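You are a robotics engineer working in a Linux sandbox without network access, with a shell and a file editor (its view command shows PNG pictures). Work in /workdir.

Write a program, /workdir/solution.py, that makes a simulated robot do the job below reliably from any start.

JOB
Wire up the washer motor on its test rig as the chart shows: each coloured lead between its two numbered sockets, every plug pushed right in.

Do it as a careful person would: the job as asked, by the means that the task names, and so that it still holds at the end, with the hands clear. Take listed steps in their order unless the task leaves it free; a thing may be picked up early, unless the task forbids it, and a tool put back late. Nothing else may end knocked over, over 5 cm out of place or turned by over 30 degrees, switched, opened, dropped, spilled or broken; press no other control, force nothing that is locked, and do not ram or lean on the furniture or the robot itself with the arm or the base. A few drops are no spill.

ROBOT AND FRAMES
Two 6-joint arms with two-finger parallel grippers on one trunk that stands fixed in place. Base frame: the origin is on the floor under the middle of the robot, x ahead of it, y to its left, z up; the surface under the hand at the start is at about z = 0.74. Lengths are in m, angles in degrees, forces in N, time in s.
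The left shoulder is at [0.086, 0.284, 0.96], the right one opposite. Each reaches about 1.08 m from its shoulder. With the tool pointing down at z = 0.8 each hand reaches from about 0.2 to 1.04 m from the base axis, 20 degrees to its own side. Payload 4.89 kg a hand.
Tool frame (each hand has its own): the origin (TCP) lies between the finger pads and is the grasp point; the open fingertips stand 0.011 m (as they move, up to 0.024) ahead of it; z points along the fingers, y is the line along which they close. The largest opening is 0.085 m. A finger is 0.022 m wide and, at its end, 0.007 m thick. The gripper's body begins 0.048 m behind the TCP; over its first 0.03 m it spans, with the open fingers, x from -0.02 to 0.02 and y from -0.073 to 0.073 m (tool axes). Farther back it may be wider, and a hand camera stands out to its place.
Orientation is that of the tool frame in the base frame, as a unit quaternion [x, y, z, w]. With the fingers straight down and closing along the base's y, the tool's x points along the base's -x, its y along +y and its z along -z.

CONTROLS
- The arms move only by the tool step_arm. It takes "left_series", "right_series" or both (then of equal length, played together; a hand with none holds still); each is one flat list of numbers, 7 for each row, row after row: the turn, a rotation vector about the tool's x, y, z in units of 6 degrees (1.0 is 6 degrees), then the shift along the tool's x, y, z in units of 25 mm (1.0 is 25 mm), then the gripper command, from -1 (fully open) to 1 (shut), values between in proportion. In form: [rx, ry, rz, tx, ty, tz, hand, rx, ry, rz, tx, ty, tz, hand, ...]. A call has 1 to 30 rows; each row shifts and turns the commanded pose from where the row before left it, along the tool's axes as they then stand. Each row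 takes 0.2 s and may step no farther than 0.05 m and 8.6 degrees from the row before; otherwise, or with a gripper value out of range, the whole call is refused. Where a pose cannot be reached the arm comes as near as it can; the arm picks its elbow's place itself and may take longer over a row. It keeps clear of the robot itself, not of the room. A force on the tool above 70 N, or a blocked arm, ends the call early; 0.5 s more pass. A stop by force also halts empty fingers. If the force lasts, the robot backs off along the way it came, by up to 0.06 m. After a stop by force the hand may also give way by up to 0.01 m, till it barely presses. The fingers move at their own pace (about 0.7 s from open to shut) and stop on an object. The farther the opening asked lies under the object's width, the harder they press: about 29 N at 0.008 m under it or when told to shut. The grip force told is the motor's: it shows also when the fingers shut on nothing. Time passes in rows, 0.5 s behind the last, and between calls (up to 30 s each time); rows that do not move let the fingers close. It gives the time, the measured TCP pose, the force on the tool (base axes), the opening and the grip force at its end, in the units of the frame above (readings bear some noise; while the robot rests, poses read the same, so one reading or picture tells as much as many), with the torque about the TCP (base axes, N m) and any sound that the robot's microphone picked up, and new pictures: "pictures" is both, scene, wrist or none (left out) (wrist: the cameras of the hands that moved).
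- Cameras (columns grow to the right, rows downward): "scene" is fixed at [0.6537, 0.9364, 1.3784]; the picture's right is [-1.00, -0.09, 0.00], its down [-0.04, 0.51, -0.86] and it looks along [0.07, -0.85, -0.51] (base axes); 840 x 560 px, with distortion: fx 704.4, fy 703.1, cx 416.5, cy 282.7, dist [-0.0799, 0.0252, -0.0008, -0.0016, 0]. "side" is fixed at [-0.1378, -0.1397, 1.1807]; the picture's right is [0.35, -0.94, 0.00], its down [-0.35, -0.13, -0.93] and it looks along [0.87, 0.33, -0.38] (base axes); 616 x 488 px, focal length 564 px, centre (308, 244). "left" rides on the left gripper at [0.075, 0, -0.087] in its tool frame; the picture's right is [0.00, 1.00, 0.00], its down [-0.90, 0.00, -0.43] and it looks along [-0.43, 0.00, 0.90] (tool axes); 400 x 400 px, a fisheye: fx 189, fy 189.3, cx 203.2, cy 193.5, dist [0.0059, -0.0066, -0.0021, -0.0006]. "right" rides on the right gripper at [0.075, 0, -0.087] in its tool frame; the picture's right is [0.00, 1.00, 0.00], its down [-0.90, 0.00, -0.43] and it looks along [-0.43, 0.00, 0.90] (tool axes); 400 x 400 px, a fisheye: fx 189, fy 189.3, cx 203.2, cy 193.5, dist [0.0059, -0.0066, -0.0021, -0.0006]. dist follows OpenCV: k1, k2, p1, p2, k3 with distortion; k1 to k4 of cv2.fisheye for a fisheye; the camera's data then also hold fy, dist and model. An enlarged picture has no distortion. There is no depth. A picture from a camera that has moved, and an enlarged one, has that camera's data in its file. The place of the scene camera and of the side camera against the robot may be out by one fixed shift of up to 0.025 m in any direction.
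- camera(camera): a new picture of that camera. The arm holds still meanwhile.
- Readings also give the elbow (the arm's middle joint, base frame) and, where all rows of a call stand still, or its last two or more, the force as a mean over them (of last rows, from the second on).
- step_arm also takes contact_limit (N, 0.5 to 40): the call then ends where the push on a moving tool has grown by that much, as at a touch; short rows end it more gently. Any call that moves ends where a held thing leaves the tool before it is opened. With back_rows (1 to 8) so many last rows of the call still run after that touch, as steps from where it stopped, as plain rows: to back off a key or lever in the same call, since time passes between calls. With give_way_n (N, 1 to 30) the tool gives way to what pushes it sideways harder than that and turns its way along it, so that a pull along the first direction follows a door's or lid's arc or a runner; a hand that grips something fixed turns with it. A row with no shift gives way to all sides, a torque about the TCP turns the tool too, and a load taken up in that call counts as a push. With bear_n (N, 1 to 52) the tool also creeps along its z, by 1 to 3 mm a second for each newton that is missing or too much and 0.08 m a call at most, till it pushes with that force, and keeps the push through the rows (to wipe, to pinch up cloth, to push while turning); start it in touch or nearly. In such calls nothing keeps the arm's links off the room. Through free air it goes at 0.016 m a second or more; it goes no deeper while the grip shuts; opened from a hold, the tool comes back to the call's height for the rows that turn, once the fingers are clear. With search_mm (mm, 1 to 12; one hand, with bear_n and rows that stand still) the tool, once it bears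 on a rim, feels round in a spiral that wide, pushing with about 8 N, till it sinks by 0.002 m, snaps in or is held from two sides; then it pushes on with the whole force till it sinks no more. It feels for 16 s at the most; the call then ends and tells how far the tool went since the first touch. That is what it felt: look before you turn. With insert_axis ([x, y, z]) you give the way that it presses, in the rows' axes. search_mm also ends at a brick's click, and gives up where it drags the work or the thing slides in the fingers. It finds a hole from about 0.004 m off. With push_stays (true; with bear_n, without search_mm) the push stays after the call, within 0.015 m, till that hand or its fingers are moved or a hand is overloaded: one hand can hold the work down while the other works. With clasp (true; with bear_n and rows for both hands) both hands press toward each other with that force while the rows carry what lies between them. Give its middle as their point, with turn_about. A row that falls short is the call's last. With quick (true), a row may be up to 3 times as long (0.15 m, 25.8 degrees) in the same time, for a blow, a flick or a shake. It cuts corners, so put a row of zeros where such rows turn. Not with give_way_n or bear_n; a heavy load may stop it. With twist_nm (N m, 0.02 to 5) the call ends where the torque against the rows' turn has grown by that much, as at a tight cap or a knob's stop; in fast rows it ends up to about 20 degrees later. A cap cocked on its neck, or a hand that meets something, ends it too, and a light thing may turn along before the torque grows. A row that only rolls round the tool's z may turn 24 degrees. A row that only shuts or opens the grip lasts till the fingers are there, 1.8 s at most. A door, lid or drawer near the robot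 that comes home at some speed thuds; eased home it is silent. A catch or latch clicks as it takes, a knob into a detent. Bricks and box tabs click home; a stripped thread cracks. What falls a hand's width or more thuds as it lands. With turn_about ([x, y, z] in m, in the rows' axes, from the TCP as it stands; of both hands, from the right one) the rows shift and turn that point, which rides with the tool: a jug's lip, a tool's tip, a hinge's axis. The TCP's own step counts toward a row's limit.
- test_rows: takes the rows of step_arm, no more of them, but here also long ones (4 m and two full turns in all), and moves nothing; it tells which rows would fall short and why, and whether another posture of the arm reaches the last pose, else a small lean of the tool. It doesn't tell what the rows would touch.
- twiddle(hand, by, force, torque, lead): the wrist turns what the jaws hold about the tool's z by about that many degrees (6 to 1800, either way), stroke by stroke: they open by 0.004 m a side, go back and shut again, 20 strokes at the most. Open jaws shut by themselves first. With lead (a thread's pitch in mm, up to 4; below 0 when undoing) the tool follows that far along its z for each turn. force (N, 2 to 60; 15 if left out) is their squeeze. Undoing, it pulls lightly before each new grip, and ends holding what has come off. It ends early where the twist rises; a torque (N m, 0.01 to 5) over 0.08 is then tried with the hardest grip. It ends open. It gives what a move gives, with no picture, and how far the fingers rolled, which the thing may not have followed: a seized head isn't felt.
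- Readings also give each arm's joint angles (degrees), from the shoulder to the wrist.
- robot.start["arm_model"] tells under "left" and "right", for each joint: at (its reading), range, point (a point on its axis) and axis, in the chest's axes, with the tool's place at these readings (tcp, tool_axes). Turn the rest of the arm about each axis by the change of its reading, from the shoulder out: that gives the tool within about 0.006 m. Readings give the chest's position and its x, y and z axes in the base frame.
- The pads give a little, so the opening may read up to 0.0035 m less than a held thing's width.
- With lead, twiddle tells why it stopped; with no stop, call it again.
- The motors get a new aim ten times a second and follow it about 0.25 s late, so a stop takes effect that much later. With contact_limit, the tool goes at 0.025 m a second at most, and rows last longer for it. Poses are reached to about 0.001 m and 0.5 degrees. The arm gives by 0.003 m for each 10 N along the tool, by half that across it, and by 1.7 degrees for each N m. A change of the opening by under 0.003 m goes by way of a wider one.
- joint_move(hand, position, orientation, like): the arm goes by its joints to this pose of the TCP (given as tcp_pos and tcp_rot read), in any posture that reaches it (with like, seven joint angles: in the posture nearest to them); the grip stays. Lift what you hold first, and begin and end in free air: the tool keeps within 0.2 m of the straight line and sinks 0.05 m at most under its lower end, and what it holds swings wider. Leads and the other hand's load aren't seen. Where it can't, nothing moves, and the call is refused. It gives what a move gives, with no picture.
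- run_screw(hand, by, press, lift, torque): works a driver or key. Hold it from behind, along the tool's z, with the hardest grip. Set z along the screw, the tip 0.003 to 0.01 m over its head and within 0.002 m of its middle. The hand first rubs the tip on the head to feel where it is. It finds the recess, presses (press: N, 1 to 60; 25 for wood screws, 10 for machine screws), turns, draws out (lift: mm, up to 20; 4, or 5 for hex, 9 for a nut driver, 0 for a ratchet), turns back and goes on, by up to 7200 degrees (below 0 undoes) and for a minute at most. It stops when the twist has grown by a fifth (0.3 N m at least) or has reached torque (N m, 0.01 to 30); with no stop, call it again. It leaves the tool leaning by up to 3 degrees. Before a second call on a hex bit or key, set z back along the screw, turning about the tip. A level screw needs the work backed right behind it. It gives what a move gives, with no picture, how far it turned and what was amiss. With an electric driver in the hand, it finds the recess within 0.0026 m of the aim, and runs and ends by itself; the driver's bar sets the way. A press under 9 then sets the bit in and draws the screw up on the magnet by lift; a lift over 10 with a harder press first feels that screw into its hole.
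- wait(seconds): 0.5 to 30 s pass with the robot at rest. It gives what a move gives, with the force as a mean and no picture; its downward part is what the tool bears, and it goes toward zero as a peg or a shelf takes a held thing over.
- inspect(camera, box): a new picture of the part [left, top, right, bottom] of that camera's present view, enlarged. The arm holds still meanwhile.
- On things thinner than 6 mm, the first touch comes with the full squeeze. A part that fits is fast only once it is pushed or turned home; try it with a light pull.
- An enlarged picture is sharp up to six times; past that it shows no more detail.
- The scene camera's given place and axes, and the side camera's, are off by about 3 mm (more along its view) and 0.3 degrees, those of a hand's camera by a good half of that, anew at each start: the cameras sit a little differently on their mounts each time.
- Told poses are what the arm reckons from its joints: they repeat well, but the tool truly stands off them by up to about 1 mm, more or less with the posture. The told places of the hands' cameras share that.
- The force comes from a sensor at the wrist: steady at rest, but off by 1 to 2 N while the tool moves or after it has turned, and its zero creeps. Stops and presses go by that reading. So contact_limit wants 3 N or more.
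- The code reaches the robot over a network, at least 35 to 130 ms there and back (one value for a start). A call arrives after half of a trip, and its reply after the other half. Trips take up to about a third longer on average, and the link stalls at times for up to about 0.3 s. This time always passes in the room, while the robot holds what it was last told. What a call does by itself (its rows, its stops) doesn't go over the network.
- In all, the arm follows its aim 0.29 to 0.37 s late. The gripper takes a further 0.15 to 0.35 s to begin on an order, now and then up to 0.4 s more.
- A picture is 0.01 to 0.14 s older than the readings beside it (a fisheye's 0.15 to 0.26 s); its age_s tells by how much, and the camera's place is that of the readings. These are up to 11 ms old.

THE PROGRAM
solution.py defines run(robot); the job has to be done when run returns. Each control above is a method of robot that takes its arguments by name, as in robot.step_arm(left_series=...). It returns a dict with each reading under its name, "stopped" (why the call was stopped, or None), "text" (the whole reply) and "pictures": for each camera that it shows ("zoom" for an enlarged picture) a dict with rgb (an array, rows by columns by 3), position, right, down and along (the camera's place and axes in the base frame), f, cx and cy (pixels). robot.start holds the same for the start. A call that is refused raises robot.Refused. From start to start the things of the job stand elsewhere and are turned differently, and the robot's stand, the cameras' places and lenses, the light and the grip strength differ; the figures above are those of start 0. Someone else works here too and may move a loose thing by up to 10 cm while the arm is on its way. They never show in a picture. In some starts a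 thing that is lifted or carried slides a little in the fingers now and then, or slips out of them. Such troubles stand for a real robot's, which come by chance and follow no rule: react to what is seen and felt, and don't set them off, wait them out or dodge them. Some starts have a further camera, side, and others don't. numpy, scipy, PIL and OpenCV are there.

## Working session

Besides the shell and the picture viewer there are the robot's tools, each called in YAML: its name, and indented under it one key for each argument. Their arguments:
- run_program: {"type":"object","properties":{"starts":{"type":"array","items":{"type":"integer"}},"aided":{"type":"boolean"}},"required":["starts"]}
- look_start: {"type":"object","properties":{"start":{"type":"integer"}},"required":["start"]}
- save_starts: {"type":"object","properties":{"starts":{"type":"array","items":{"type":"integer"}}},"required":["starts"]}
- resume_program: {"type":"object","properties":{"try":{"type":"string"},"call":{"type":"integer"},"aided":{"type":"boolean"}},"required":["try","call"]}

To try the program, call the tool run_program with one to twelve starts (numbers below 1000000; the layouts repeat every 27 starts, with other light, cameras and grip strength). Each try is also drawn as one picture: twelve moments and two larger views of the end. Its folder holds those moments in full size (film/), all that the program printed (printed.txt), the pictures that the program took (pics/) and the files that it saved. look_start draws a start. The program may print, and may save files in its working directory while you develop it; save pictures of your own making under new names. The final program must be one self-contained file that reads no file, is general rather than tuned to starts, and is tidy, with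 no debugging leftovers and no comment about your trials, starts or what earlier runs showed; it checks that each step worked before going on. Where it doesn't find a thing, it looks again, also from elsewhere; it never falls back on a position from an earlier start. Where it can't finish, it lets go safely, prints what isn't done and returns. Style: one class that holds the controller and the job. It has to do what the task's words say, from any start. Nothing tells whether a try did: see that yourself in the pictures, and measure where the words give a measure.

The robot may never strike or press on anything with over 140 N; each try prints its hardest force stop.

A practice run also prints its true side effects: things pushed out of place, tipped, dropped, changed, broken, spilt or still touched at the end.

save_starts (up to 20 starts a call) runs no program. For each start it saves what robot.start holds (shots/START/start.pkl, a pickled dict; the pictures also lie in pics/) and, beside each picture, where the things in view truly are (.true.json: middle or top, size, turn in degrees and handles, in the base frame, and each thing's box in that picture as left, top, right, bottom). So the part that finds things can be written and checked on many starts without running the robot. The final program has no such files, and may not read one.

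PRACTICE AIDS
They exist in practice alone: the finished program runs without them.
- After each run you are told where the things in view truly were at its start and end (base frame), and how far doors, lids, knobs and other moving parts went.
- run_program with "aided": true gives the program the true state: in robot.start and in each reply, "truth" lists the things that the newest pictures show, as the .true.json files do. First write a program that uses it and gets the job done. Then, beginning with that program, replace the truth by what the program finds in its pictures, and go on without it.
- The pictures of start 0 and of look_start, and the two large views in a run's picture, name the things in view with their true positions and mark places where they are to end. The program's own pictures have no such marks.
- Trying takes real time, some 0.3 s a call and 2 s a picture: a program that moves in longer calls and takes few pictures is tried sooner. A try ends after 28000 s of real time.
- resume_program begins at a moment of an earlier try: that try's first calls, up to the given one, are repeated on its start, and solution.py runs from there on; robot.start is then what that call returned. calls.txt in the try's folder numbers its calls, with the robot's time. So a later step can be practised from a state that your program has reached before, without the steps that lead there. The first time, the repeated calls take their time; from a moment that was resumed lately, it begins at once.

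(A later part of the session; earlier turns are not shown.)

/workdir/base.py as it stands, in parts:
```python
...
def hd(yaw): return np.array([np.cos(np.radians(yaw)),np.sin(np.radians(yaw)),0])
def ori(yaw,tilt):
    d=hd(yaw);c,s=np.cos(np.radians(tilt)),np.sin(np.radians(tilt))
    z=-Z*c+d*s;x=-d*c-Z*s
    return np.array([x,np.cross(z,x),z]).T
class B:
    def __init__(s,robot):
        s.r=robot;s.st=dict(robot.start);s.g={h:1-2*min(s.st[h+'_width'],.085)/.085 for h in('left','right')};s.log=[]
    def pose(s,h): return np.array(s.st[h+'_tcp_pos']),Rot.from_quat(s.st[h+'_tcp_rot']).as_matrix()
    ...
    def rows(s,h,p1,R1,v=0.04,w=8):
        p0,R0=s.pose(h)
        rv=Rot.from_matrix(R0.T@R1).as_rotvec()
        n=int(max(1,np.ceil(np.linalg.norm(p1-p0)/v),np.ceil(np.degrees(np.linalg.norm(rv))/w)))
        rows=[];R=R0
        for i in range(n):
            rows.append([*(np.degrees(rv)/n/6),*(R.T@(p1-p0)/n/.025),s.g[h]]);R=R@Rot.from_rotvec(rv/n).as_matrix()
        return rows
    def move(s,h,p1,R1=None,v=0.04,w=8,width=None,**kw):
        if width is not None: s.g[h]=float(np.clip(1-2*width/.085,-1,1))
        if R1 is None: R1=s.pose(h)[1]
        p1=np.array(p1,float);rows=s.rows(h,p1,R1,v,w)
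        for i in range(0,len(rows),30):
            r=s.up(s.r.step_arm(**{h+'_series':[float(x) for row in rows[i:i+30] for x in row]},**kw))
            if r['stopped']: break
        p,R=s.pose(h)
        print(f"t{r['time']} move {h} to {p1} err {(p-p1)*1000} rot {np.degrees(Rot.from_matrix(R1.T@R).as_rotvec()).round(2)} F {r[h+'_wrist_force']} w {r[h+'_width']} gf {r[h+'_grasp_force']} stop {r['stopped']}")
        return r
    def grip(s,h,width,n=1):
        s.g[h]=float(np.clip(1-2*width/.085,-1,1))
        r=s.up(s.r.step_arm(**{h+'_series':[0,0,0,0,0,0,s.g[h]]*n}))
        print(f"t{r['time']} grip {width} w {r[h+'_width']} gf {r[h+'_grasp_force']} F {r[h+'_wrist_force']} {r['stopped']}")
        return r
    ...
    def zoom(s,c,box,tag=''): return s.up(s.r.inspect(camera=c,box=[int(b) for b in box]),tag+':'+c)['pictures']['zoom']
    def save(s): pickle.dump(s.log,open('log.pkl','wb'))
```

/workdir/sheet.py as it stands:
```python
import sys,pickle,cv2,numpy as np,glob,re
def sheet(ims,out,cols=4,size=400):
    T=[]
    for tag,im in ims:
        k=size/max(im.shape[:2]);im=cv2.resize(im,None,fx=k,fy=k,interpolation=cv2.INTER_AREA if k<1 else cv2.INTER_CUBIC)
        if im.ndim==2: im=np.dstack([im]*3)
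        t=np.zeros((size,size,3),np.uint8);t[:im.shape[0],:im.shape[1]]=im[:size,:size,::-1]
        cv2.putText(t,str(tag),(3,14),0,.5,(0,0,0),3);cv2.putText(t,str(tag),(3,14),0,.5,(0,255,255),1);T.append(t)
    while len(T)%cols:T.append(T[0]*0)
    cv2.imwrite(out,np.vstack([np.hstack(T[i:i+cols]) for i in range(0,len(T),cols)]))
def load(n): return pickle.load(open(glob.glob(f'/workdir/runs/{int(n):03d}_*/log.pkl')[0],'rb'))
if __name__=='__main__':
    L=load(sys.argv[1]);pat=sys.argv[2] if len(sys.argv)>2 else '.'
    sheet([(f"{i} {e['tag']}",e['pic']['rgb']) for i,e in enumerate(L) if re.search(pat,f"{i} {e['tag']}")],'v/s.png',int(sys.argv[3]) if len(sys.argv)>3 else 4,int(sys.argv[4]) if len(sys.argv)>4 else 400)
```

run_program:
  starts: [0]
  aided: true

```text
start 0: the program ran to its end; ended at 33 s after 36 calls; force stops 1, the hardest at 104 N; side effects: rig white lead a is still touched; picture: runs/004_start0/film.png
truly, at the start (base frame, m): green lead middle [0.726, 0.241, 0.744]; green plug middle [0.817, 0.213, 0.746], turned -116.0 degrees; green plug middle [0.789, 0.185, 0.746], turned -114.0 degrees; black lead middle [0.929, 0.36, 0.743]; black plug middle [0.999, 0.329, 0.746], turned -106.0 degrees; black plug middle [0.987, 0.288, 0.746], turned -106.0 degrees; white lead middle [0.617, 0.06, 0.743]; white plug middle [0.706, 0.042, 0.746], turned -115.0 degrees; white plug middle [0.688, 0.004, 0.746], turned -115.0 degrees; red lead middle [0.82, 0.349, 0.743]; red plug middle [0.91, 0.351, 0.746], turned -103.0 degrees; red plug middle [0.901, 0.31, 0.746], turned -102.0 degrees; blue lead middle [0.495, -0.072, 0.743]; blue plug middle [0.574, -0.112, 0.746], turned -126.0 degrees; blue plug middle [0.549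, -0.146, 0.746], turned -126.0 degrees; orange lead middle [0.735, 0.204, 0.745]
truly, at the end (base frame, m): green lead middle [0.726, 0.241, 0.744]; green plug middle [0.817, 0.213, 0.746], turned -116.0 degrees; green plug middle [0.789, 0.185, 0.746], turned -114.0 degrees; black lead middle [0.929, 0.36, 0.743]; black plug middle [0.999, 0.329, 0.746], turned -106.0 degrees; black plug middle [0.987, 0.288, 0.746], turned -106.0 degrees; white lead middle [0.774, 0.19, 0.756]; white plug middle [0.884, 0.176, 0.78], turned -135.0 degrees; white plug middle [0.72, 0.075, 0.746], turned 165.0 degrees; red lead middle [0.82, 0.349, 0.743]; red plug middle [0.91, 0.351, 0.746], turned -103.0 degrees; red plug middle [0.901, 0.31, 0.746], turned -102.0 degrees; blue lead middle [0.495, -0.072, 0.743]; blue plug middle [0.574, -0.112, 0.746], turned -126.0 degrees; blue plug middle [0.549, -0.146, 0.746], turned -126.0 degrees; orange lead middle [0.735, 0.204, 0.745]
] w 0.0856 gf 0.1 stop None
t13.3 move left to [0.7348 0.0328 0.8049] err [0. 0. 0.] rot [0. 0. 0.] F [-14.5, 38.6, 47.8] w 0.0856 gf 0.1 stop None
t15.1 move left to [0.6982 0.0456 0.7963] err [ -4.2378  -9.8196 -19.5674] rot [-5.23  3.55 -0.52] F [-0.2, 1.4, -0.9] w 0.0283 gf 0.0 stop None
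t16.1 move left to [0.6982 0.0456 0.7713] err [0.2622 0.2804 0.3326] rot [-0.37  0.12 -0.13] F [-0.1, 1.4, -1.3] w 0.0283 gf 0.0 stop None
t17.2 move left to [0.6982 0.0456 0.7703] err [-0.9378  0.1804  0.2326] rot [ 0.22 -0.11  0.27] F [0.6, 1.7, -1.1] w 0.0283 gf 0.0 stop None
t18.2 move left to [0.6982 0.0456 0.7693] err [0.3622 0.2804 0.2326] rot [ 0.16 -0.11 -0.2 ] F [0.8, 0.8, 0.1] w 0.0283 gf 0.0 stop None
t19.2 move left to [0.6982 0.0456 0.7683] err [ 0.1622 -0.6196 -0.8674] rot [-0.2   0.1   0.32] F [0.5, 1.1, -0.5] w 0.0283 gf 0.1 stop None
t20.2 move left to [0.6982 0.0456 0.7673] err [ 0.3622 -0.4196  0.1326] rot [ 0.16 -0.11 -0.2 ] F [-0.1, 1.3, -0.4] w 0.0283 gf 0.1 stop None
t21.1 move left to [0.6982 0.0456 0.7663] err [-0.5378  0.5804  0.4326] rot [-0.14  0.08 -0.05] F [0.2, 1.8, -1.1] w 0.0283 gf 0.1 stop None
t22.1 move left to [0.6982 0.0456 0.7653] err [ 0.2622 -0.0196  0.9326] rot [ 0.11 -0.09  0.28] F [-0.4, 1.0, 1.2] w 0.0283 gf 0.1 stop None
t23.1 move left to [0.6982 0.0456 0.7643] err [ 0.2622 -0.1196  1.8326] rot [-0.05 -0.06 -0.06] F [-1.7, 1.6, 5.8] w 0.0283 gf 0.3 stop None
t24.0 move left to [0.6982 0.0456 0.7668] err [ 0.2622 -0.1196 -0.6674] rot [-0.09 -0.17 -0.17] F [1.0, 1.2, 3.5] w 0.0283 gf 0.1 stop None
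t25.9 grip 0 w 0.0115 gf 28.6 F [-0.6, 2.2, 4.3] None
t27.5 move left to [0.6982 0.0456 0.8063] err [-0.7378 -0.2196 -2.8674] rot [0.2  0.37 0.24] F [-0.5, 1.3, -0.9] w 0.0115 gf 28.5 stop None
[{'name': 'white lead', 'centre': [0.619, 0.061, 0.755], 'corners': [[0.571, 0.07, 0.743], [0.666, 0.012, 0.746], [0.685, 0.052, 0.783], [0.583, 0.097, 0.752]], 'top_z': 0.783}, {'name': 'white plug', 'centre': [0.706, 0.042, 0.782], 'size': [0.011, 0.011, 0.051], 'yaw': -115.0, 'tilt': 90, 'foot_top_z': [0.776, 0.788]}, {'name': 'white plug', 'centre': [0.687, 0.003, 0.746], 'size': [0.011, 0.011, 0.051], 'yaw': -115.0, 'tilt': 90, 'foot_top_z': [0.739, 0.753]}]
t31.1 move left to [0.8595 0.2    0.8108] err [ 0.1005 -0.0005  0.6326] rot [-0.39 -0.27 -0.25] F [0.0, 1.8, -1.8] w 0.0115 gf 28.8 stop None
t32.4 move left to [0.8772 0.1823 0.8008] err [ 0.5229 -0.5229 -0.1674] rot [0.16 0.01 0.19] F [-0.2, 1.6, -0.9] w 0.0115 gf 28.8 stop None
```

```bash
cd /workdir; cat runs/004*/printed.txt | cut -c1-220 | head -20; python3 sheet.py 4 . 4 450
```

```text
t2.2 move right to [ 0.45 -0.35  1.  ] err [ 0.6 -0.4  0.1] rot [-0.23 -0.11  0.  ] F [-0.1, 0.4, 0.2] w 0.0851 gf 0.1 stop None
t5.3 move left to [0.7332 0.0293 0.8446] err [ 0.4803 -0.3073 -0.3284] rot [0.23 0.02 0.05] F [-1.0, -0.6, -1.4] w 0.0851 gf 0.1 stop None
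t6.4 move left to [0.7332 0.0293 0.7946] err [-0.9197  1.7927 12.4716] rot [ 1.27 -1.27  2.14] F [-15.6, 10.8, 27.6] w 0.0865 gf 0.9 stop None
t7.5 move left to [0.7332 0.0293 0.7946] err [-0.6197  1.2927 11.2716] rot [ 1.56 -1.82  2.44] F [-31.2, 24.1, 54.4] w 0.0865 gf 0.4 stop None
t8.4 move left to [0.7332 0.0293 0.7946] err [3.6803 3.4927 8.8716] rot [ 1.35 -2.94  4.39] F [-9.9, 14.9, 17.2] w 0.086 gf 0.0 stop stopped in row 1 (left hand): the force on the tool passed its limit at 104 N (the read
t9.4 move left to [0.7332 0.0293 0.7946] err [-0.4197  3.9927 11.5716] rot [ 2.15 -0.53  0.09] F [-5.3, 21.4, 24.2] w 0.0851 gf 0.0 stop None
t10.3 move left to [0.7332 0.0293 0.7946] err [ 1.4803  3.4927 10.5716] rot [ 1.74 -1.7   1.77] F [-14.9, 38.8, 49.0] w 0.0856 gf 0.1 stop None
t11.3 move left to [0.7347 0.0328 0.8052] err [ 0.1  0.  -0.3] rot [ 0.22 -0.05  0.05] F [-14.4, 38.6, 48.5] w 0.0856 gf 0.0 stop None
t12.3 move left to [0.7348 0.0328 0.8049] err [0. 0. 0.] rot [0. 0. 0.] F [-14.4, 38.6, 48.1] w 0.0856 gf 0.1 stop None
t13.3 move left to [0.7348 0.0328 0.8049] err [0. 0. 0.] rot [0. 0. 0.] F [-14.5, 38.6, 47.8] w 0.0856 gf 0.1 stop None
t15.1 move left to [0.6982 0.0456 0.7963] err [ -4.2378  -9.8196 -19.5674] rot [-5.23  3.55 -0.52] F [-0.2, 1.4, -0.9] w 0.0283 gf 0.0 stop None
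t16.1 move left to [0.6982 0.0456 0.7713] err [0.2622 0.2804 0.3326] rot [-0.37  0.12 -0.13] F [-0.1, 1.4, -1.3] w 0.0283 gf 0.0 stop None
t17.2 move left to [0.6982 0.0456 0.7703] err [-0.9378  0.1804  0.2326] rot [ 0.22 -0.11  0.27] F [0.6, 1.7, -1.1] w 0.0283 gf 0.0 stop None
t18.2 move left to [0.6982 0.0456 0.7693] err [0.3622 0.2804 0.2326] rot [ 0.16 -0.11 -0.2 ] F [0.8, 0.8, 0.1] w 0.0283 gf 0.0 stop None
t19.2 move left to [0.6982 0.0456 0.7683] err [ 0.1622 -0.6196 -0.8674] rot [-0.2   0.1   0.32] F [0.5, 1.1, -0.5] w 0.0283 gf 0.1 stop None
t20.2 move left to [0.6982 0.0456 0.7673] err [ 0.3622 -0.4196  0.1326] rot [ 0.16 -0.11 -0.2 ] F [-0.1, 1.3, -0.4] w 0.0283 gf 0.1 stop None
t21.1 move left to [0.6982 0.0456 0.7663] err [-0.5378  0.5804  0.4326] rot [-0.14  0.08 -0.05] F [0.2, 1.8, -1.1] w 0.0283 gf 0.1 stop None
t22.1 move left to [0.6982 0.0456 0.7653] err [ 0.2622 -0.0196  0.9326] rot [ 0.11 -0.09  0.28] F [-0.4, 1.0, 1.2] w 0.0283 gf 0.1 stop None
t23.1 move left to [0.6982 0.0456 0.7643] err [ 0.2622 -0.1196  1.8326] rot [-0.05 -0.06 -0.06] F [-1.7, 1.6, 5.8] w 0.0283 gf 0.3 stop None
t24.0 move left to [0.6982 0.0456 0.7668] err [ 0.2622 -0.1196 -0.6674] rot [-0.09 -0.17 -0.17] F [1.0, 1.2, 3.5] w 0.0283 gf 0.1 stop None
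```

View /workdir/v/s.png

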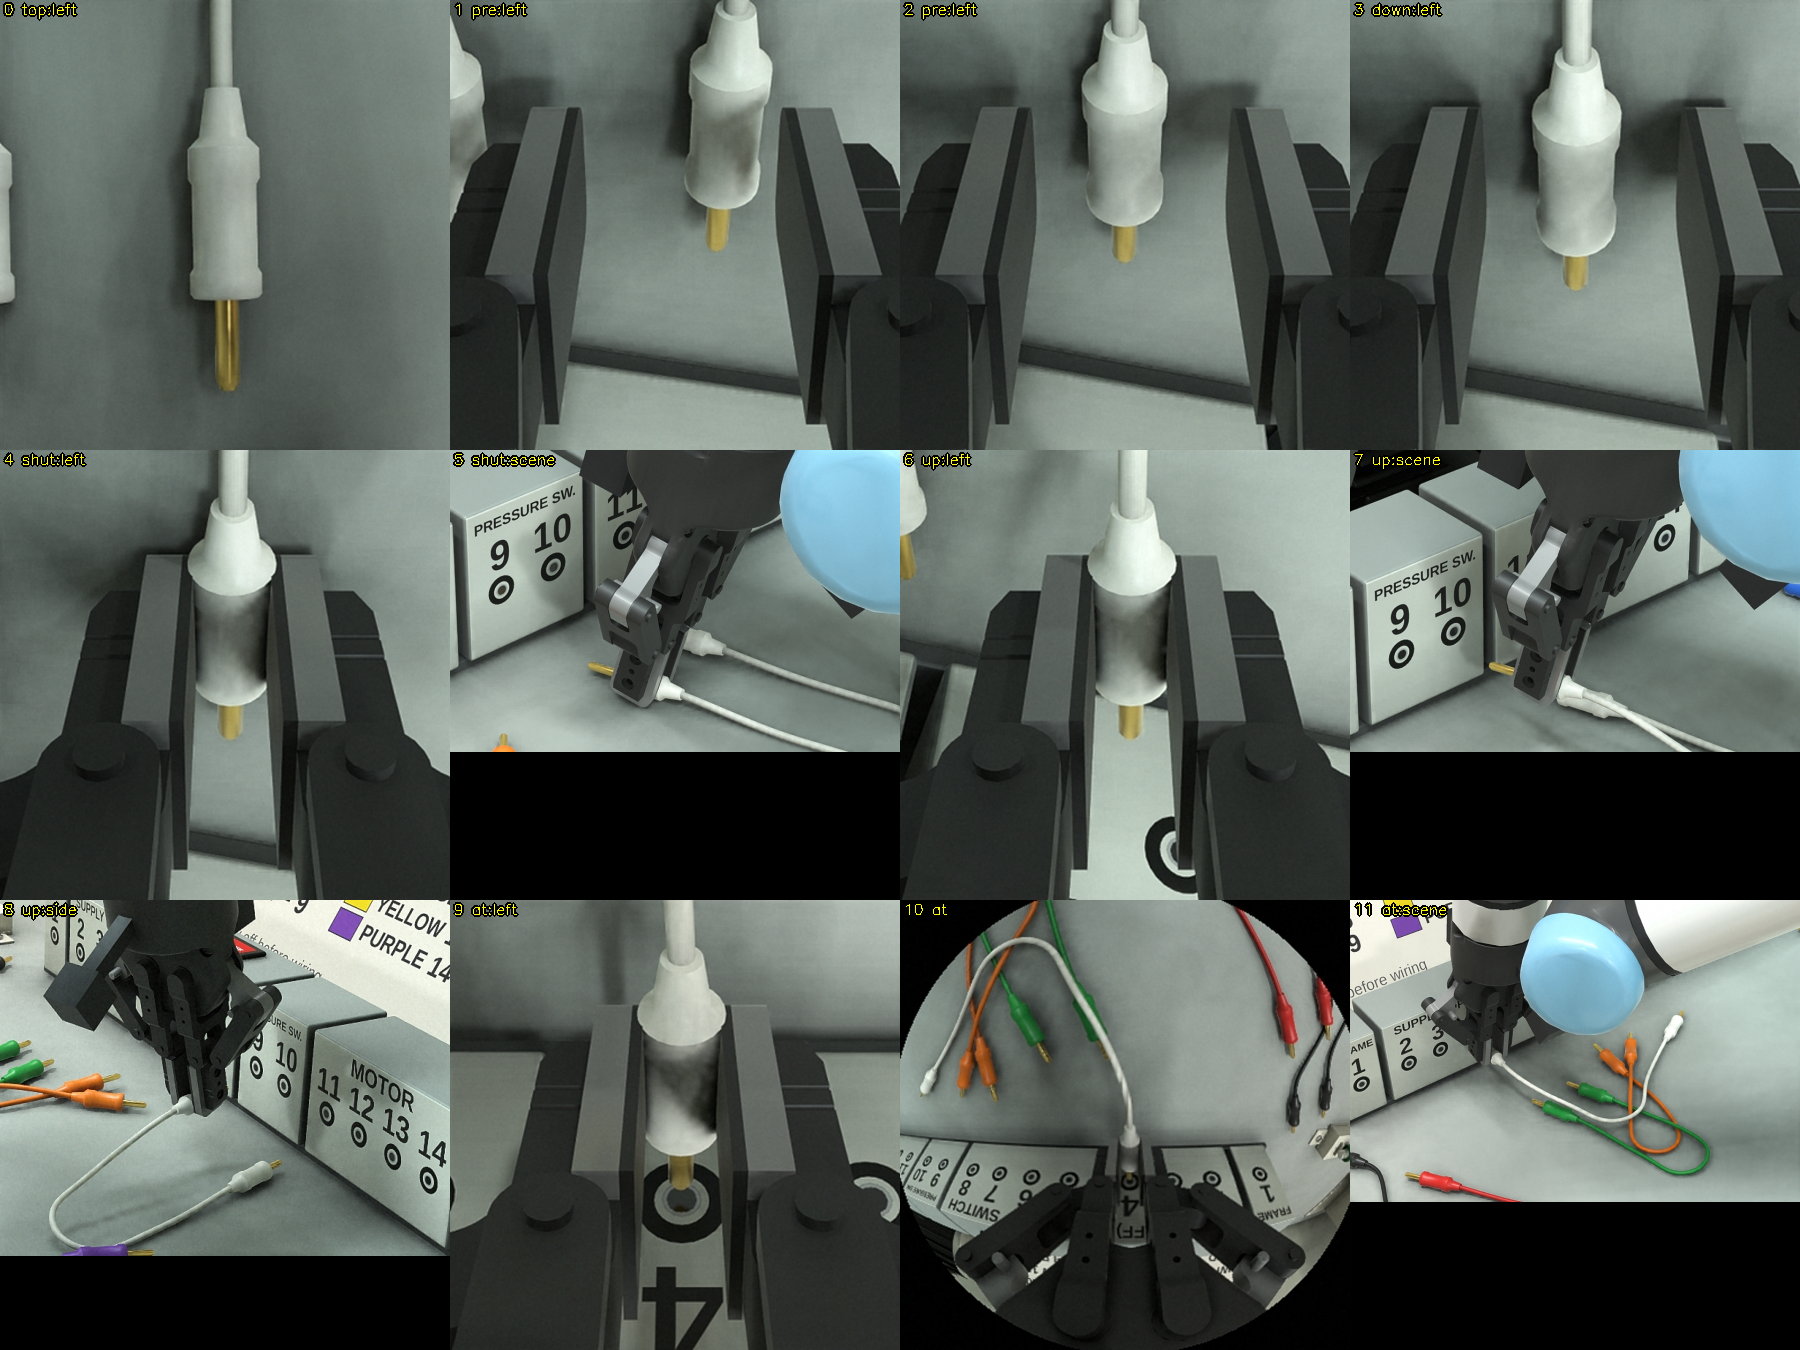

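```bash
cd /workdir; python3 - <<'E'
s=open('base.py').read()
s=s.replace("s.log=[]","s.log=[];s.cmd={h:s.pose(h) for h in('left','right')}")
s=s.replace("p0,R0=s.pose(h)","p0,R0=s.cmd[h]")
s=s.replace("R1=s.pose(h)[1]","R1=s.cmd[h][1]")
s=s.replace("        p,R=s.pose(h)\n","        p,R=s.pose(h);s.cmd[h]=(p,R) if r['stopped'] else (p1,R1)\n")
s=s.replace("""stop {r['stopped']}")""","""stop {r['stopped']} {[l for l in r['text'].splitlines() if not l.startswith(('left','right','time','chest'))]}")""")
open('base.py','w').write(s)
E
cat base.py > solution.py; cat >> solution.py <<'E'
def run(robot):
    b=B(robot);b.g['left']=1
    d=hd(-45);s4=np.array([.9048,.1547,.78]);off=np.array([0,0,.0215])
    R=ori(-45,15)
    g=s4-d*.0285-R@off
    b.cmd['left']=(g-d*.005,R)
    for k in range(-3,26):
        r=b.move('left',g+d*.001*k,R)
        F=np.array(r['left_wrist_force'])
        print('  k',k,'pos',((b.pose('left')[0]-g)@d*1000).round(2),'F',(F@d).round(1),(F@np.cross(Z,d)).round(1),F[2])
        if k%4==0: b.zoom('left',[170,205,236,271],f'k{k}')
        if F@d<-25: break
    b.zoom('left',[170,205,236,271],f'end')
    b.zoom('scene',[230,310,370,404],'end')
    print([t for t in b.st['truth'] if 'white plug' in t['name']])
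    for j in range(1,8):
        r=b.move('left',g+d*.001*(k-j),R)
        F=np.array(r['left_wrist_force'])
        print('  k',k-j,'pos',((b.pose('left')[0]-g)@d*1000).round(2),'F',(F@d).round(1),(F@np.cross(Z,d)).round(1),F[2])
        if F@d>1.5: break
    b.grip('left',.022)
    b.zoom('left',[170,205,236,271],f'open')
    b.move('left',b.cmd['left'][0]-R[:,2]*.03-d*.005)
    b.zoom('left',[150,170,256,276],f'up')
    b.zoom('scene',[230,310,370,404],'up')
    print([t for t in b.st['truth'] if 'white plug' in t['name']])
    b.save()
E
```

```text
(no output)
```

resume_program:
  try: "004_start0"
  call: 36
  aided: true

```text
start 0: the program ran to its end; ended at 71 s after 47 calls; force stops 1, the hardest at 104 N; side effects: none; picture: runs/005_start0/film.png
truly, at the start (base frame, m): green lead middle [0.726, 0.241, 0.744]; green plug middle [0.817, 0.213, 0.746], turned -116.0 degrees; green plug middle [0.789, 0.185, 0.746], turned -114.0 degrees; black lead middle [0.929, 0.36, 0.743]; black plug middle [0.999, 0.329, 0.746], turned -106.0 degrees; black plug middle [0.987, 0.288, 0.746], turned -106.0 degrees; white lead middle [0.617, 0.06, 0.743]; white plug middle [0.706, 0.042, 0.746], turned -115.0 degrees; white plug middle [0.688, 0.004, 0.746], turned -115.0 degrees; red lead middle [0.82, 0.349, 0.743]; red plug middle [0.91, 0.351, 0.746], turned -103.0 degrees; red plug middle [0.901, 0.31, 0.746], turned -102.0 degrees; blue lead middle [0.495, -0.072, 0.743]; blue plug middle [0.574, -0.112, 0.746], turned -126.0 degrees; blue plug middle [0.549, -0.146, 0.746], turned -126.0 degrees; orange lead middle [0.735, 0.204, 0.745]
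truly, at the end (base frame, m): green lead middle [0.726, 0.241, 0.744]; green plug middle [0.817, 0.213, 0.746], turned -116.0 degrees; green plug middle [0.789, 0.185, 0.746], turned -114.0 degrees; black lead middle [0.929, 0.36, 0.743]; black plug middle [0.999, 0.329, 0.746], turned -106.0 degrees; black plug middle [0.987, 0.288, 0.746], turned -106.0 degrees; white lead middle [0.786, 0.185, 0.757]; white plug middle [0.898, 0.162, 0.78], turned -135.0 degrees; white plug middle [0.722, 0.077, 0.746], turned 162.0 degrees; red lead middle [0.82, 0.349, 0.743]; red plug middle [0.91, 0.351, 0.746], turned -103.0 degrees; red plug middle [0.901, 0.31, 0.746], turned -102.0 degrees; blue lead middle [0.495, -0.072, 0.743]; blue plug middle [0.574, -0.112, 0.746], turned -126.0 degrees; blue plug middle [0.549, -0.146, 0.746], turned -126.0 degrees; orange lead middle [0.735, 0.204, 0.745]
 0.8008] err [-4.1761  4.6761  0.2326] rot [0.46 1.39 0.06] F [-21.2, 19.1, 3.9] w 0.0115 gf 29.0 stop None ['stops so far: 1, the hardest at 104 N']
  k 23 pos 16.74 F -28.5 -1.5 3.9
[{'name': 'white plug', 'centre': [0.898, 0.162, 0.78], 'size': [0.011, 0.011, 0.051], 'yaw': -135.0, 'tilt': 90, 'foot_top_z': [0.774, 0.786]}, {'name': 'white plug', 'centre': [0.722, 0.077, 0.746], 'size': [0.011, 0.011, 0.051], 'yaw': 162.0, 'tilt': 90, 'foot_top_z': [0.74, 0.751]}]
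t61.0 move left to [0.8963 0.1632 0.8008] err [-3.469   3.969   0.0326] rot [0.42 1.28 0.07] F [-17.8, 16.9, 3.9] w 0.0115 gf 29.1 stop None ['stops so far: 1, the hardest at 104 N']
  k 22 pos 16.74 F -24.5 -0.6 3.9
t61.9 move left to [0.8956 0.1639 0.8008] err [-2.7619  3.2619  0.0326] rot [0.38 1.18 0.07] F [-16.9, 14.9, 4.0] w 0.0115 gf 28.4 stop None ['stops so far: 1, the hardest at 104 N']
  k 21 pos 16.74 F -22.5 -1.4 4.0
t62.9 move left to [0.8949 0.1646 0.8008] err [-2.2548  2.4548 -0.0674] rot [0.29 0.97 0.09] F [-13.1, 12.6, 3.0] w 0.0115 gf 29.0 stop None ['stops so far: 1, the hardest at 104 N']
  k 20 pos 16.67 F -18.2 -0.4 3.0
t63.9 move left to [0.8941 0.1654 0.8008] err [-1.6477  1.7477 -0.1674] rot [0.21 0.74 0.14] F [-9.0, 9.7, 2.3] w 0.0115 gf 29.1 stop None ['stops so far: 1, the hardest at 104 N']
  k 19 pos 16.6 F -13.2 0.5 2.3
t64.8 move left to [0.8934 0.1661 0.8008] err [-0.9406  1.0406 -0.1674] rot [0.31 0.7  0.13] F [-9.0, 9.4, 2.1] w 0.0115 gf 28.5 stop None ['stops so far: 1, the hardest at 104 N']
  k 18 pos 16.6 F -13.0 0.3 2.1
t65.8 move left to [0.8927 0.1668 0.8008] err [-0.3335  0.3335 -0.2674] rot [0.23 0.49 0.14] F [-5.0, 7.1, 1.3] w 0.0115 gf 28.8 stop None ['stops so far: 1, the hardest at 104 N']
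  k 17 pos 16.53 F -8.6 1.5 1.3
t66.8 move left to [0.892  0.1675 0.8008] err [ 0.3736 -0.2736 -0.3674] rot [0.18 0.38 0.14] F [-4.2, 5.4, 1.4] w 0.0115 gf 28.6 stop None ['stops so far: 1, the hardest at 104 N']
  k 16 pos 16.46 F -6.8 0.8 1.4
t69.4 grip 0.022 w 0.0223 gf 0.1 F [0.0, 1.5, -1.5] None
t70.4 move left to [0.883  0.1765 0.8297] err [ 1.0995 -1.2995 -1.2452] rot [0.18 0.38 0.14] F [0.4, 1.9, -1.9] w 0.0223 gf 0.2 stop None ['stops so far: 1, the hardest at 104 N']
[{'name': 'white plug', 'centre': [0.898, 0.162, 0.78], 'size': [0.011, 0.011, 0.051], 'yaw': -135.0, 'tilt': 91, 'foot_top_z': [0.774, 0.786]}, {'name': 'white plug', 'centre': [0.722, 0.077, 0.746], 'size': [0.011, 0.011, 0.051], 'yaw': 162.0, 'tilt': 90, 'foot_top_z': [0.74, 0.751]}]
```

```bash
cd /workdir; cat runs/005*/printed.txt | grep -v "None \[\]" | cut -c1-420; python3 sheet.py 5 . 4 400
```

```text
t33.7 move left to [0.8786 0.1809 0.8008] err [ 0.2086 -0.0086 -0.0674] rot [0.14 0.02 0.04] F [-0.5, 1.1, -1.1] w 0.0115 gf 28.7 stop None ['stops so far: 1, the hardest at 104 N']
  k -3 pos -2.85 F -1.1 0.4 -1.1
t34.7 move left to [0.8793 0.1802 0.8008] err [ 0.6015 -0.3015 -0.1674] rot [0.14 0.02 0.04] F [-0.9, 1.6, -1.4] w 0.0115 gf 28.9 stop None ['stops so far: 1, the hardest at 104 N']
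  k -2 pos -1.36 F -1.8 0.5 -1.4
t35.7 move left to [0.88   0.1795 0.8008] err [ 0.8944 -0.3944 -0.0674] rot [0.14 0.02 0.04] F [-1.0, 1.5, -1.2] w 0.0115 gf 28.9 stop None ['stops so far: 1, the hardest at 104 N']
  k -1 pos -0.09 F -1.8 0.4 -1.2
t36.7 move left to [0.8807 0.1788 0.8008] err [ 0.2873 -0.7873 -0.2674] rot [0.14 0.02 0.04] F [-0.6, 1.7, -1.5] w 0.0115 gf 28.9 stop None ['stops so far: 1, the hardest at 104 N']
  k 0 pos 0.76 F -1.6 0.8 -1.5
t37.8 move left to [0.8814 0.1781 0.8008] err [ 0.6802  0.0198 -0.2674] rot [0.14 0.02 0.04] F [-0.5, 1.1, -1.0] w 0.0115 gf 28.7 stop None ['stops so far: 1, the hardest at 104 N']
  k 1 pos 1.47 F -1.1 0.4 -1.0
t38.7 move left to [0.8821 0.1774 0.8008] err [-0.1269  0.3269 -0.0674] rot [0.14 0.02 0.04] F [-0.3, 2.5, -0.7] w 0.0115 gf 28.6 stop None ['stops so far: 1, the hardest at 104 N']
  k 2 pos 1.68 F -2.0 1.6 -0.7
t39.7 move left to [0.8828 0.1767 0.8008] err [0.166  0.034  0.4326] rot [ 0.11 -0.1   0.09] F [-0.3, 3.0, -0.3] w 0.0115 gf 28.2 stop None ['stops so far: 1, the hardest at 104 N']
  k 3 pos 3.09 F -2.3 1.9 -0.3
t40.7 move left to [0.8835 0.176  0.8008] err [0.1589 0.1411 0.1326] rot [ 0.12 -0.09  0.2 ] F [-1.6, 3.3, 0.3] w 0.0115 gf 28.4 stop None ['stops so far: 1, the hardest at 104 N']
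  k 4 pos 4.01 F -3.5 1.2 0.3
t41.8 move left to [0.8842 0.1753 0.8008] err [0.1518 0.1482 0.2326] rot [ 0.12 -0.09  0.2 ] F [-3.0, 3.4, 1.2] w 0.0115 gf 28.5 stop None ['stops so far: 1, the hardest at 104 N']
  k 5 pos 5.0 F -4.5 0.3 1.2
t42.8 move left to [0.885  0.1745 0.8008] err [ 0.3447 -0.1447  0.1326] rot [ 0.1  -0.08  0.05] F [-1.8, 4.1, 0.7] w 0.0115 gf 29.0 stop None ['stops so far: 1, the hardest at 104 N']
  k 6 pos 6.35 F -4.2 1.6 0.7
t43.7 move left to [0.8857 0.1738 0.8008] err [ 0.4376 -0.0376  0.0326] rot [ 0.12 -0.09  0.2 ] F [-2.6, 3.2, 1.0] w 0.0115 gf 28.7 stop None ['stops so far: 1, the hardest at 104 N']
  k 7 pos 7.34 F -4.1 0.4 1.0
t44.7 move left to [0.8864 0.1731 0.8008] err [ 0.6305 -0.2305  0.0326] rot [ 0.12 -0.09  0.2 ] F [-3.0, 3.1, 1.5] w 0.0115 gf 29.2 stop None ['stops so far: 1, the hardest at 104 N']
  k 8 pos 8.61 F -4.3 0.1 1.5
t45.8 move left to [0.8871 0.1724 0.8008] err [ 0.6234 -0.2234  0.2326] rot [ 0.12 -0.09  0.2 ] F [-3.9, 3.8, 1.1] w 0.0115 gf 28.6 stop None ['stops so far: 1, the hardest at 104 N']
  k 9 pos 9.6 F -5.4 -0.1 1.1
t46.8 move left to [0.8878 0.1717 0.8008] err [0.3162 0.1838 0.2326] rot [0.16 0.01 0.19] F [-4.6, 3.9, 1.3] w 0.0115 gf 28.9 stop None ['stops so far: 1, the hardest at 104 N']
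  k 10 pos 10.09 F -6.0 -0.5 1.3
t47.8 move left to [0.8885 0.171  0.8008] err [-0.1909  0.4909  0.3326] rot [0.14 0.02 0.04] F [-4.9, 5.8, 1.2] w 0.0115 gf 28.9 stop None ['stops so far: 1, the hardest at 104 N']
  k 11 pos 10.52 F -7.6 0.6 1.2
t48.8 move left to [0.8892 0.1703 0.8008] err [-0.198   0.698   0.2326] rot [0.21 0.12 0.19] F [-7.3, 5.4, 0.9] w 0.0115 gf 29.5 stop None ['stops so far: 1, the hardest at 104 N']
  k 12 pos 11.37 F -9.0 -1.3 0.9
t49.9 move left to [0.8899 0.1696 0.8008] err [-0.5051  1.1051  0.3326] rot [0.33 0.45 0.13] F [-8.3, 6.2, 1.5] w 0.0115 gf 28.8 stop None ['stops so far: 1, the hardest at 104 N']
  k 13 pos 11.86 F -10.3 -1.5 1.5
t50.8 move left to [0.8906 0.1689 0.8008] err [-0.2122  0.7122  0.2326] rot [0.18 0.38 0.14] F [-5.9, 6.2, 1.1] w 0.0115 gf 28.5 stop None ['stops so far: 1, the hardest at 104 N']
  k 14 pos 13.35 F -8.6 0.2 1.1
t51.8 move left to [0.8913 0.1682 0.8008] err [-0.1193  0.5193  0.4326] rot [0.39 0.3  0.12] F [-6.2, 5.7, 1.3] w 0.0115 gf 29.2 stop None ['heard: snap', 'stops so far: 1, the hardest at 104 N']
  k 15 pos 14.55 F -8.4 -0.4 1.3
t52.7 move left to [0.892  0.1675 0.8008] err [-0.1264  0.7264  0.5326] rot [0.39 0.3  0.12] F [-6.0, 6.0, 1.1] w 0.0115 gf 28.8 stop None ['stops so far: 1, the hardest at 104 N']
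  k 16 pos 15.4 F -8.5 0.0 1.1
t53.8 move left to [0.8927 0.1668 0.8008] err [-0.4335  0.9335  0.5326] rot [0.33 0.45 0.13] F [-6.6, 7.1, 1.5] w 0.0115 gf 29.2 stop None ['stops so far: 1, the hardest at 104 N']
  k 17 pos 16.03 F -9.7 0.4 1.5
t54.8 move left to [0.8934 0.1661 0.8008] err [-1.1406  1.6406  0.5326] rot [0.33 0.45 0.13] F [-9.1, 10.1, 2.3] w 0.0115 gf 28.7 stop None ['stops so far: 1, the hardest at 104 N']
  k 18 pos 16.03 F -13.6 0.7 2.3
t55.8 move left to [0.8941 0.1654 0.8008] err [-1.7477  2.3477  0.6326] rot [0.38 0.55 0.12] F [-13.4, 12.3, 2.6] w 0.0115 gf 28.8 stop None ['stops so far: 1, the hardest at 104 N']
  k 19 pos 16.1 F -18.2 -0.8 2.6
t56.8 move left to [0.8949 0.1646 0.8008] err [-2.4548  2.8548  0.5326] rot [0.31 0.7  0.13] F [-13.3, 12.6, 2.7] w 0.0115 gf 29.1 stop None ['stops so far: 1, the hardest at 104 N']
  k 20 pos 16.25 F -18.3 -0.5 2.7
t57.8 move left to [0.8956 0.1639 0.8008] err [-2.9619  3.5619  0.4326] rot [0.4  0.91 0.12] F [-17.5, 15.2, 2.9] w 0.0115 gf 28.5 stop None ['stops so far: 1, the hardest at 104 N']
  k 21 pos 16.39 F -23.1 -1.6 2.9
t58.8 move left to [0.8963 0.1632 0.8008] err [-3.669   4.169   0.3326] rot [0.48 1.13 0.06] F [-17.9, 17.3, 4.0] w 0.0115 gf 29.3 stop None ['stops so far: 1, the hardest at 104 N']
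  k 22 pos 16.46 F -24.9 -0.4 4.0
t59.8 move left to [0.897  0.1625 0.8008] err [-4.1761  4.6761  0.2326] rot [0.46 1.39 0.06] F [-21.2, 19.1, 3.9] w 0.0115 gf 29.0 stop None ['stops so far: 1, the hardest at 104 N']
  k 23 pos 16.74 F -28.5 -1.5 3.9
[{'name': 'white plug', 'centre': [0.898, 0.162, 0.78], 'size': [0.011, 0.011, 0.051], 'yaw': -135.0, 'tilt': 90, 'foot_top_z': [0.774, 0.786]}, {'name': 'white plug', 'centre': [0.722, 0.077, 0.746], 'size': [0.011, 0.011, 0.051], 'yaw': 162.0, 'tilt': 90, 'foot_top_z': [0.74, 0.751]}]
t61.0 move left to [0.8963 0.1632 0.8008] err [-3.469   3.969   0.0326] rot [0.42 1.28 0.07] F [-17.8, 16.9, 3.9] w 0.0115 gf 29.1 stop None ['stops so far: 1, the hardest at 104 N']
  k 22 pos 16.74 F -24.5 -0.6 3.9
t61.9 move left to [0.8956 0.1639 0.8008] err [-2.7619  3.2619  0.0326] rot [0.38 1.18 0.07] F [-16.9, 14.9, 4.0] w 0.0115 gf 28.4 stop None ['stops so far: 1, the hardest at 104 N']
  k 21 pos 16.74 F -22.5 -1.4 4.0
t62.9 move left to [0.8949 0.1646 0.8008] err [-2.2548  2.4548 -0.0674] rot [0.29 0.97 0.09] F [-13.1, 12.6, 3.0] w 0.0115 gf 29.0 stop None ['stops so far: 1, the hardest at 104 N']
  k 20 pos 16.67 F -18.2 -0.4 3.0
t63.9 move left to [0.8941 0.1654 0.8008] err [-1.6477  1.7477 -0.1674] rot [0.21 0.74 0.14] F [-9.0, 9.7, 2.3] w 0.0115 gf 29.1 stop None ['stops so far: 1, the hardest at 104 N']
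  k 19 pos 16.6 F -13.2 0.5 2.3
t64.8 move left to [0.8934 0.1661 0.8008] err [-0.9406  1.0406 -0.1674] rot [0.31 0.7  0.13] F [-9.0, 9.4, 2.1] w 0.0115 gf 28.5 stop None ['stops so far: 1, the hardest at 104 N']
  k 18 pos 16.6 F -13.0 0.3 2.1
t65.8 move left to [0.8927 0.1668 0.8008] err [-0.3335  0.3335 -0.2674] rot [0.23 0.49 0.14] F [-5.0, 7.1, 1.3] w 0.0115 gf 28.8 stop None ['stops so far: 1, the hardest at 104 N']
  k 17 pos 16.53 F -8.6 1.5 1.3
t66.8 move left to [0.892  0.1675 0.8008] err [ 0.3736 -0.2736 -0.3674] rot [0.18 0.38 0.14] F [-4.2, 5.4, 1.4] w 0.0115 gf 28.6 stop None ['stops so far: 1, the hardest at 104 N']
  k 16 pos 16.46 F -6.8 0.8 1.4
t69.4 grip 0.022 w 0.0223 gf 0.1 F [0.0, 1.5, -1.5] None
t70.4 move left to [0.883  0.1765 0.8297] err [ 1.0995 -1.2995 -1.2452] rot [0.18 0.38 0.14] F [0.4, 1.9, -1.9] w 0.0223 gf 0.2 stop None ['stops so far: 1, the hardest at 104 N']
[{'name': 'white plug', 'centre': [0.898, 0.162, 0.78], 'size': [0.011, 0.011, 0.051], 'yaw': -135.0, 'tilt': 91, 'foot_top_z': [0.774, 0.786]}, {'name': 'white plug', 'centre': [0.722, 0.077, 0.746], 'size': [0.011, 0.011, 0.051], 'yaw': 162.0, 'tilt': 90, 'foot_top_z': [0.74, 0.751]}]
```

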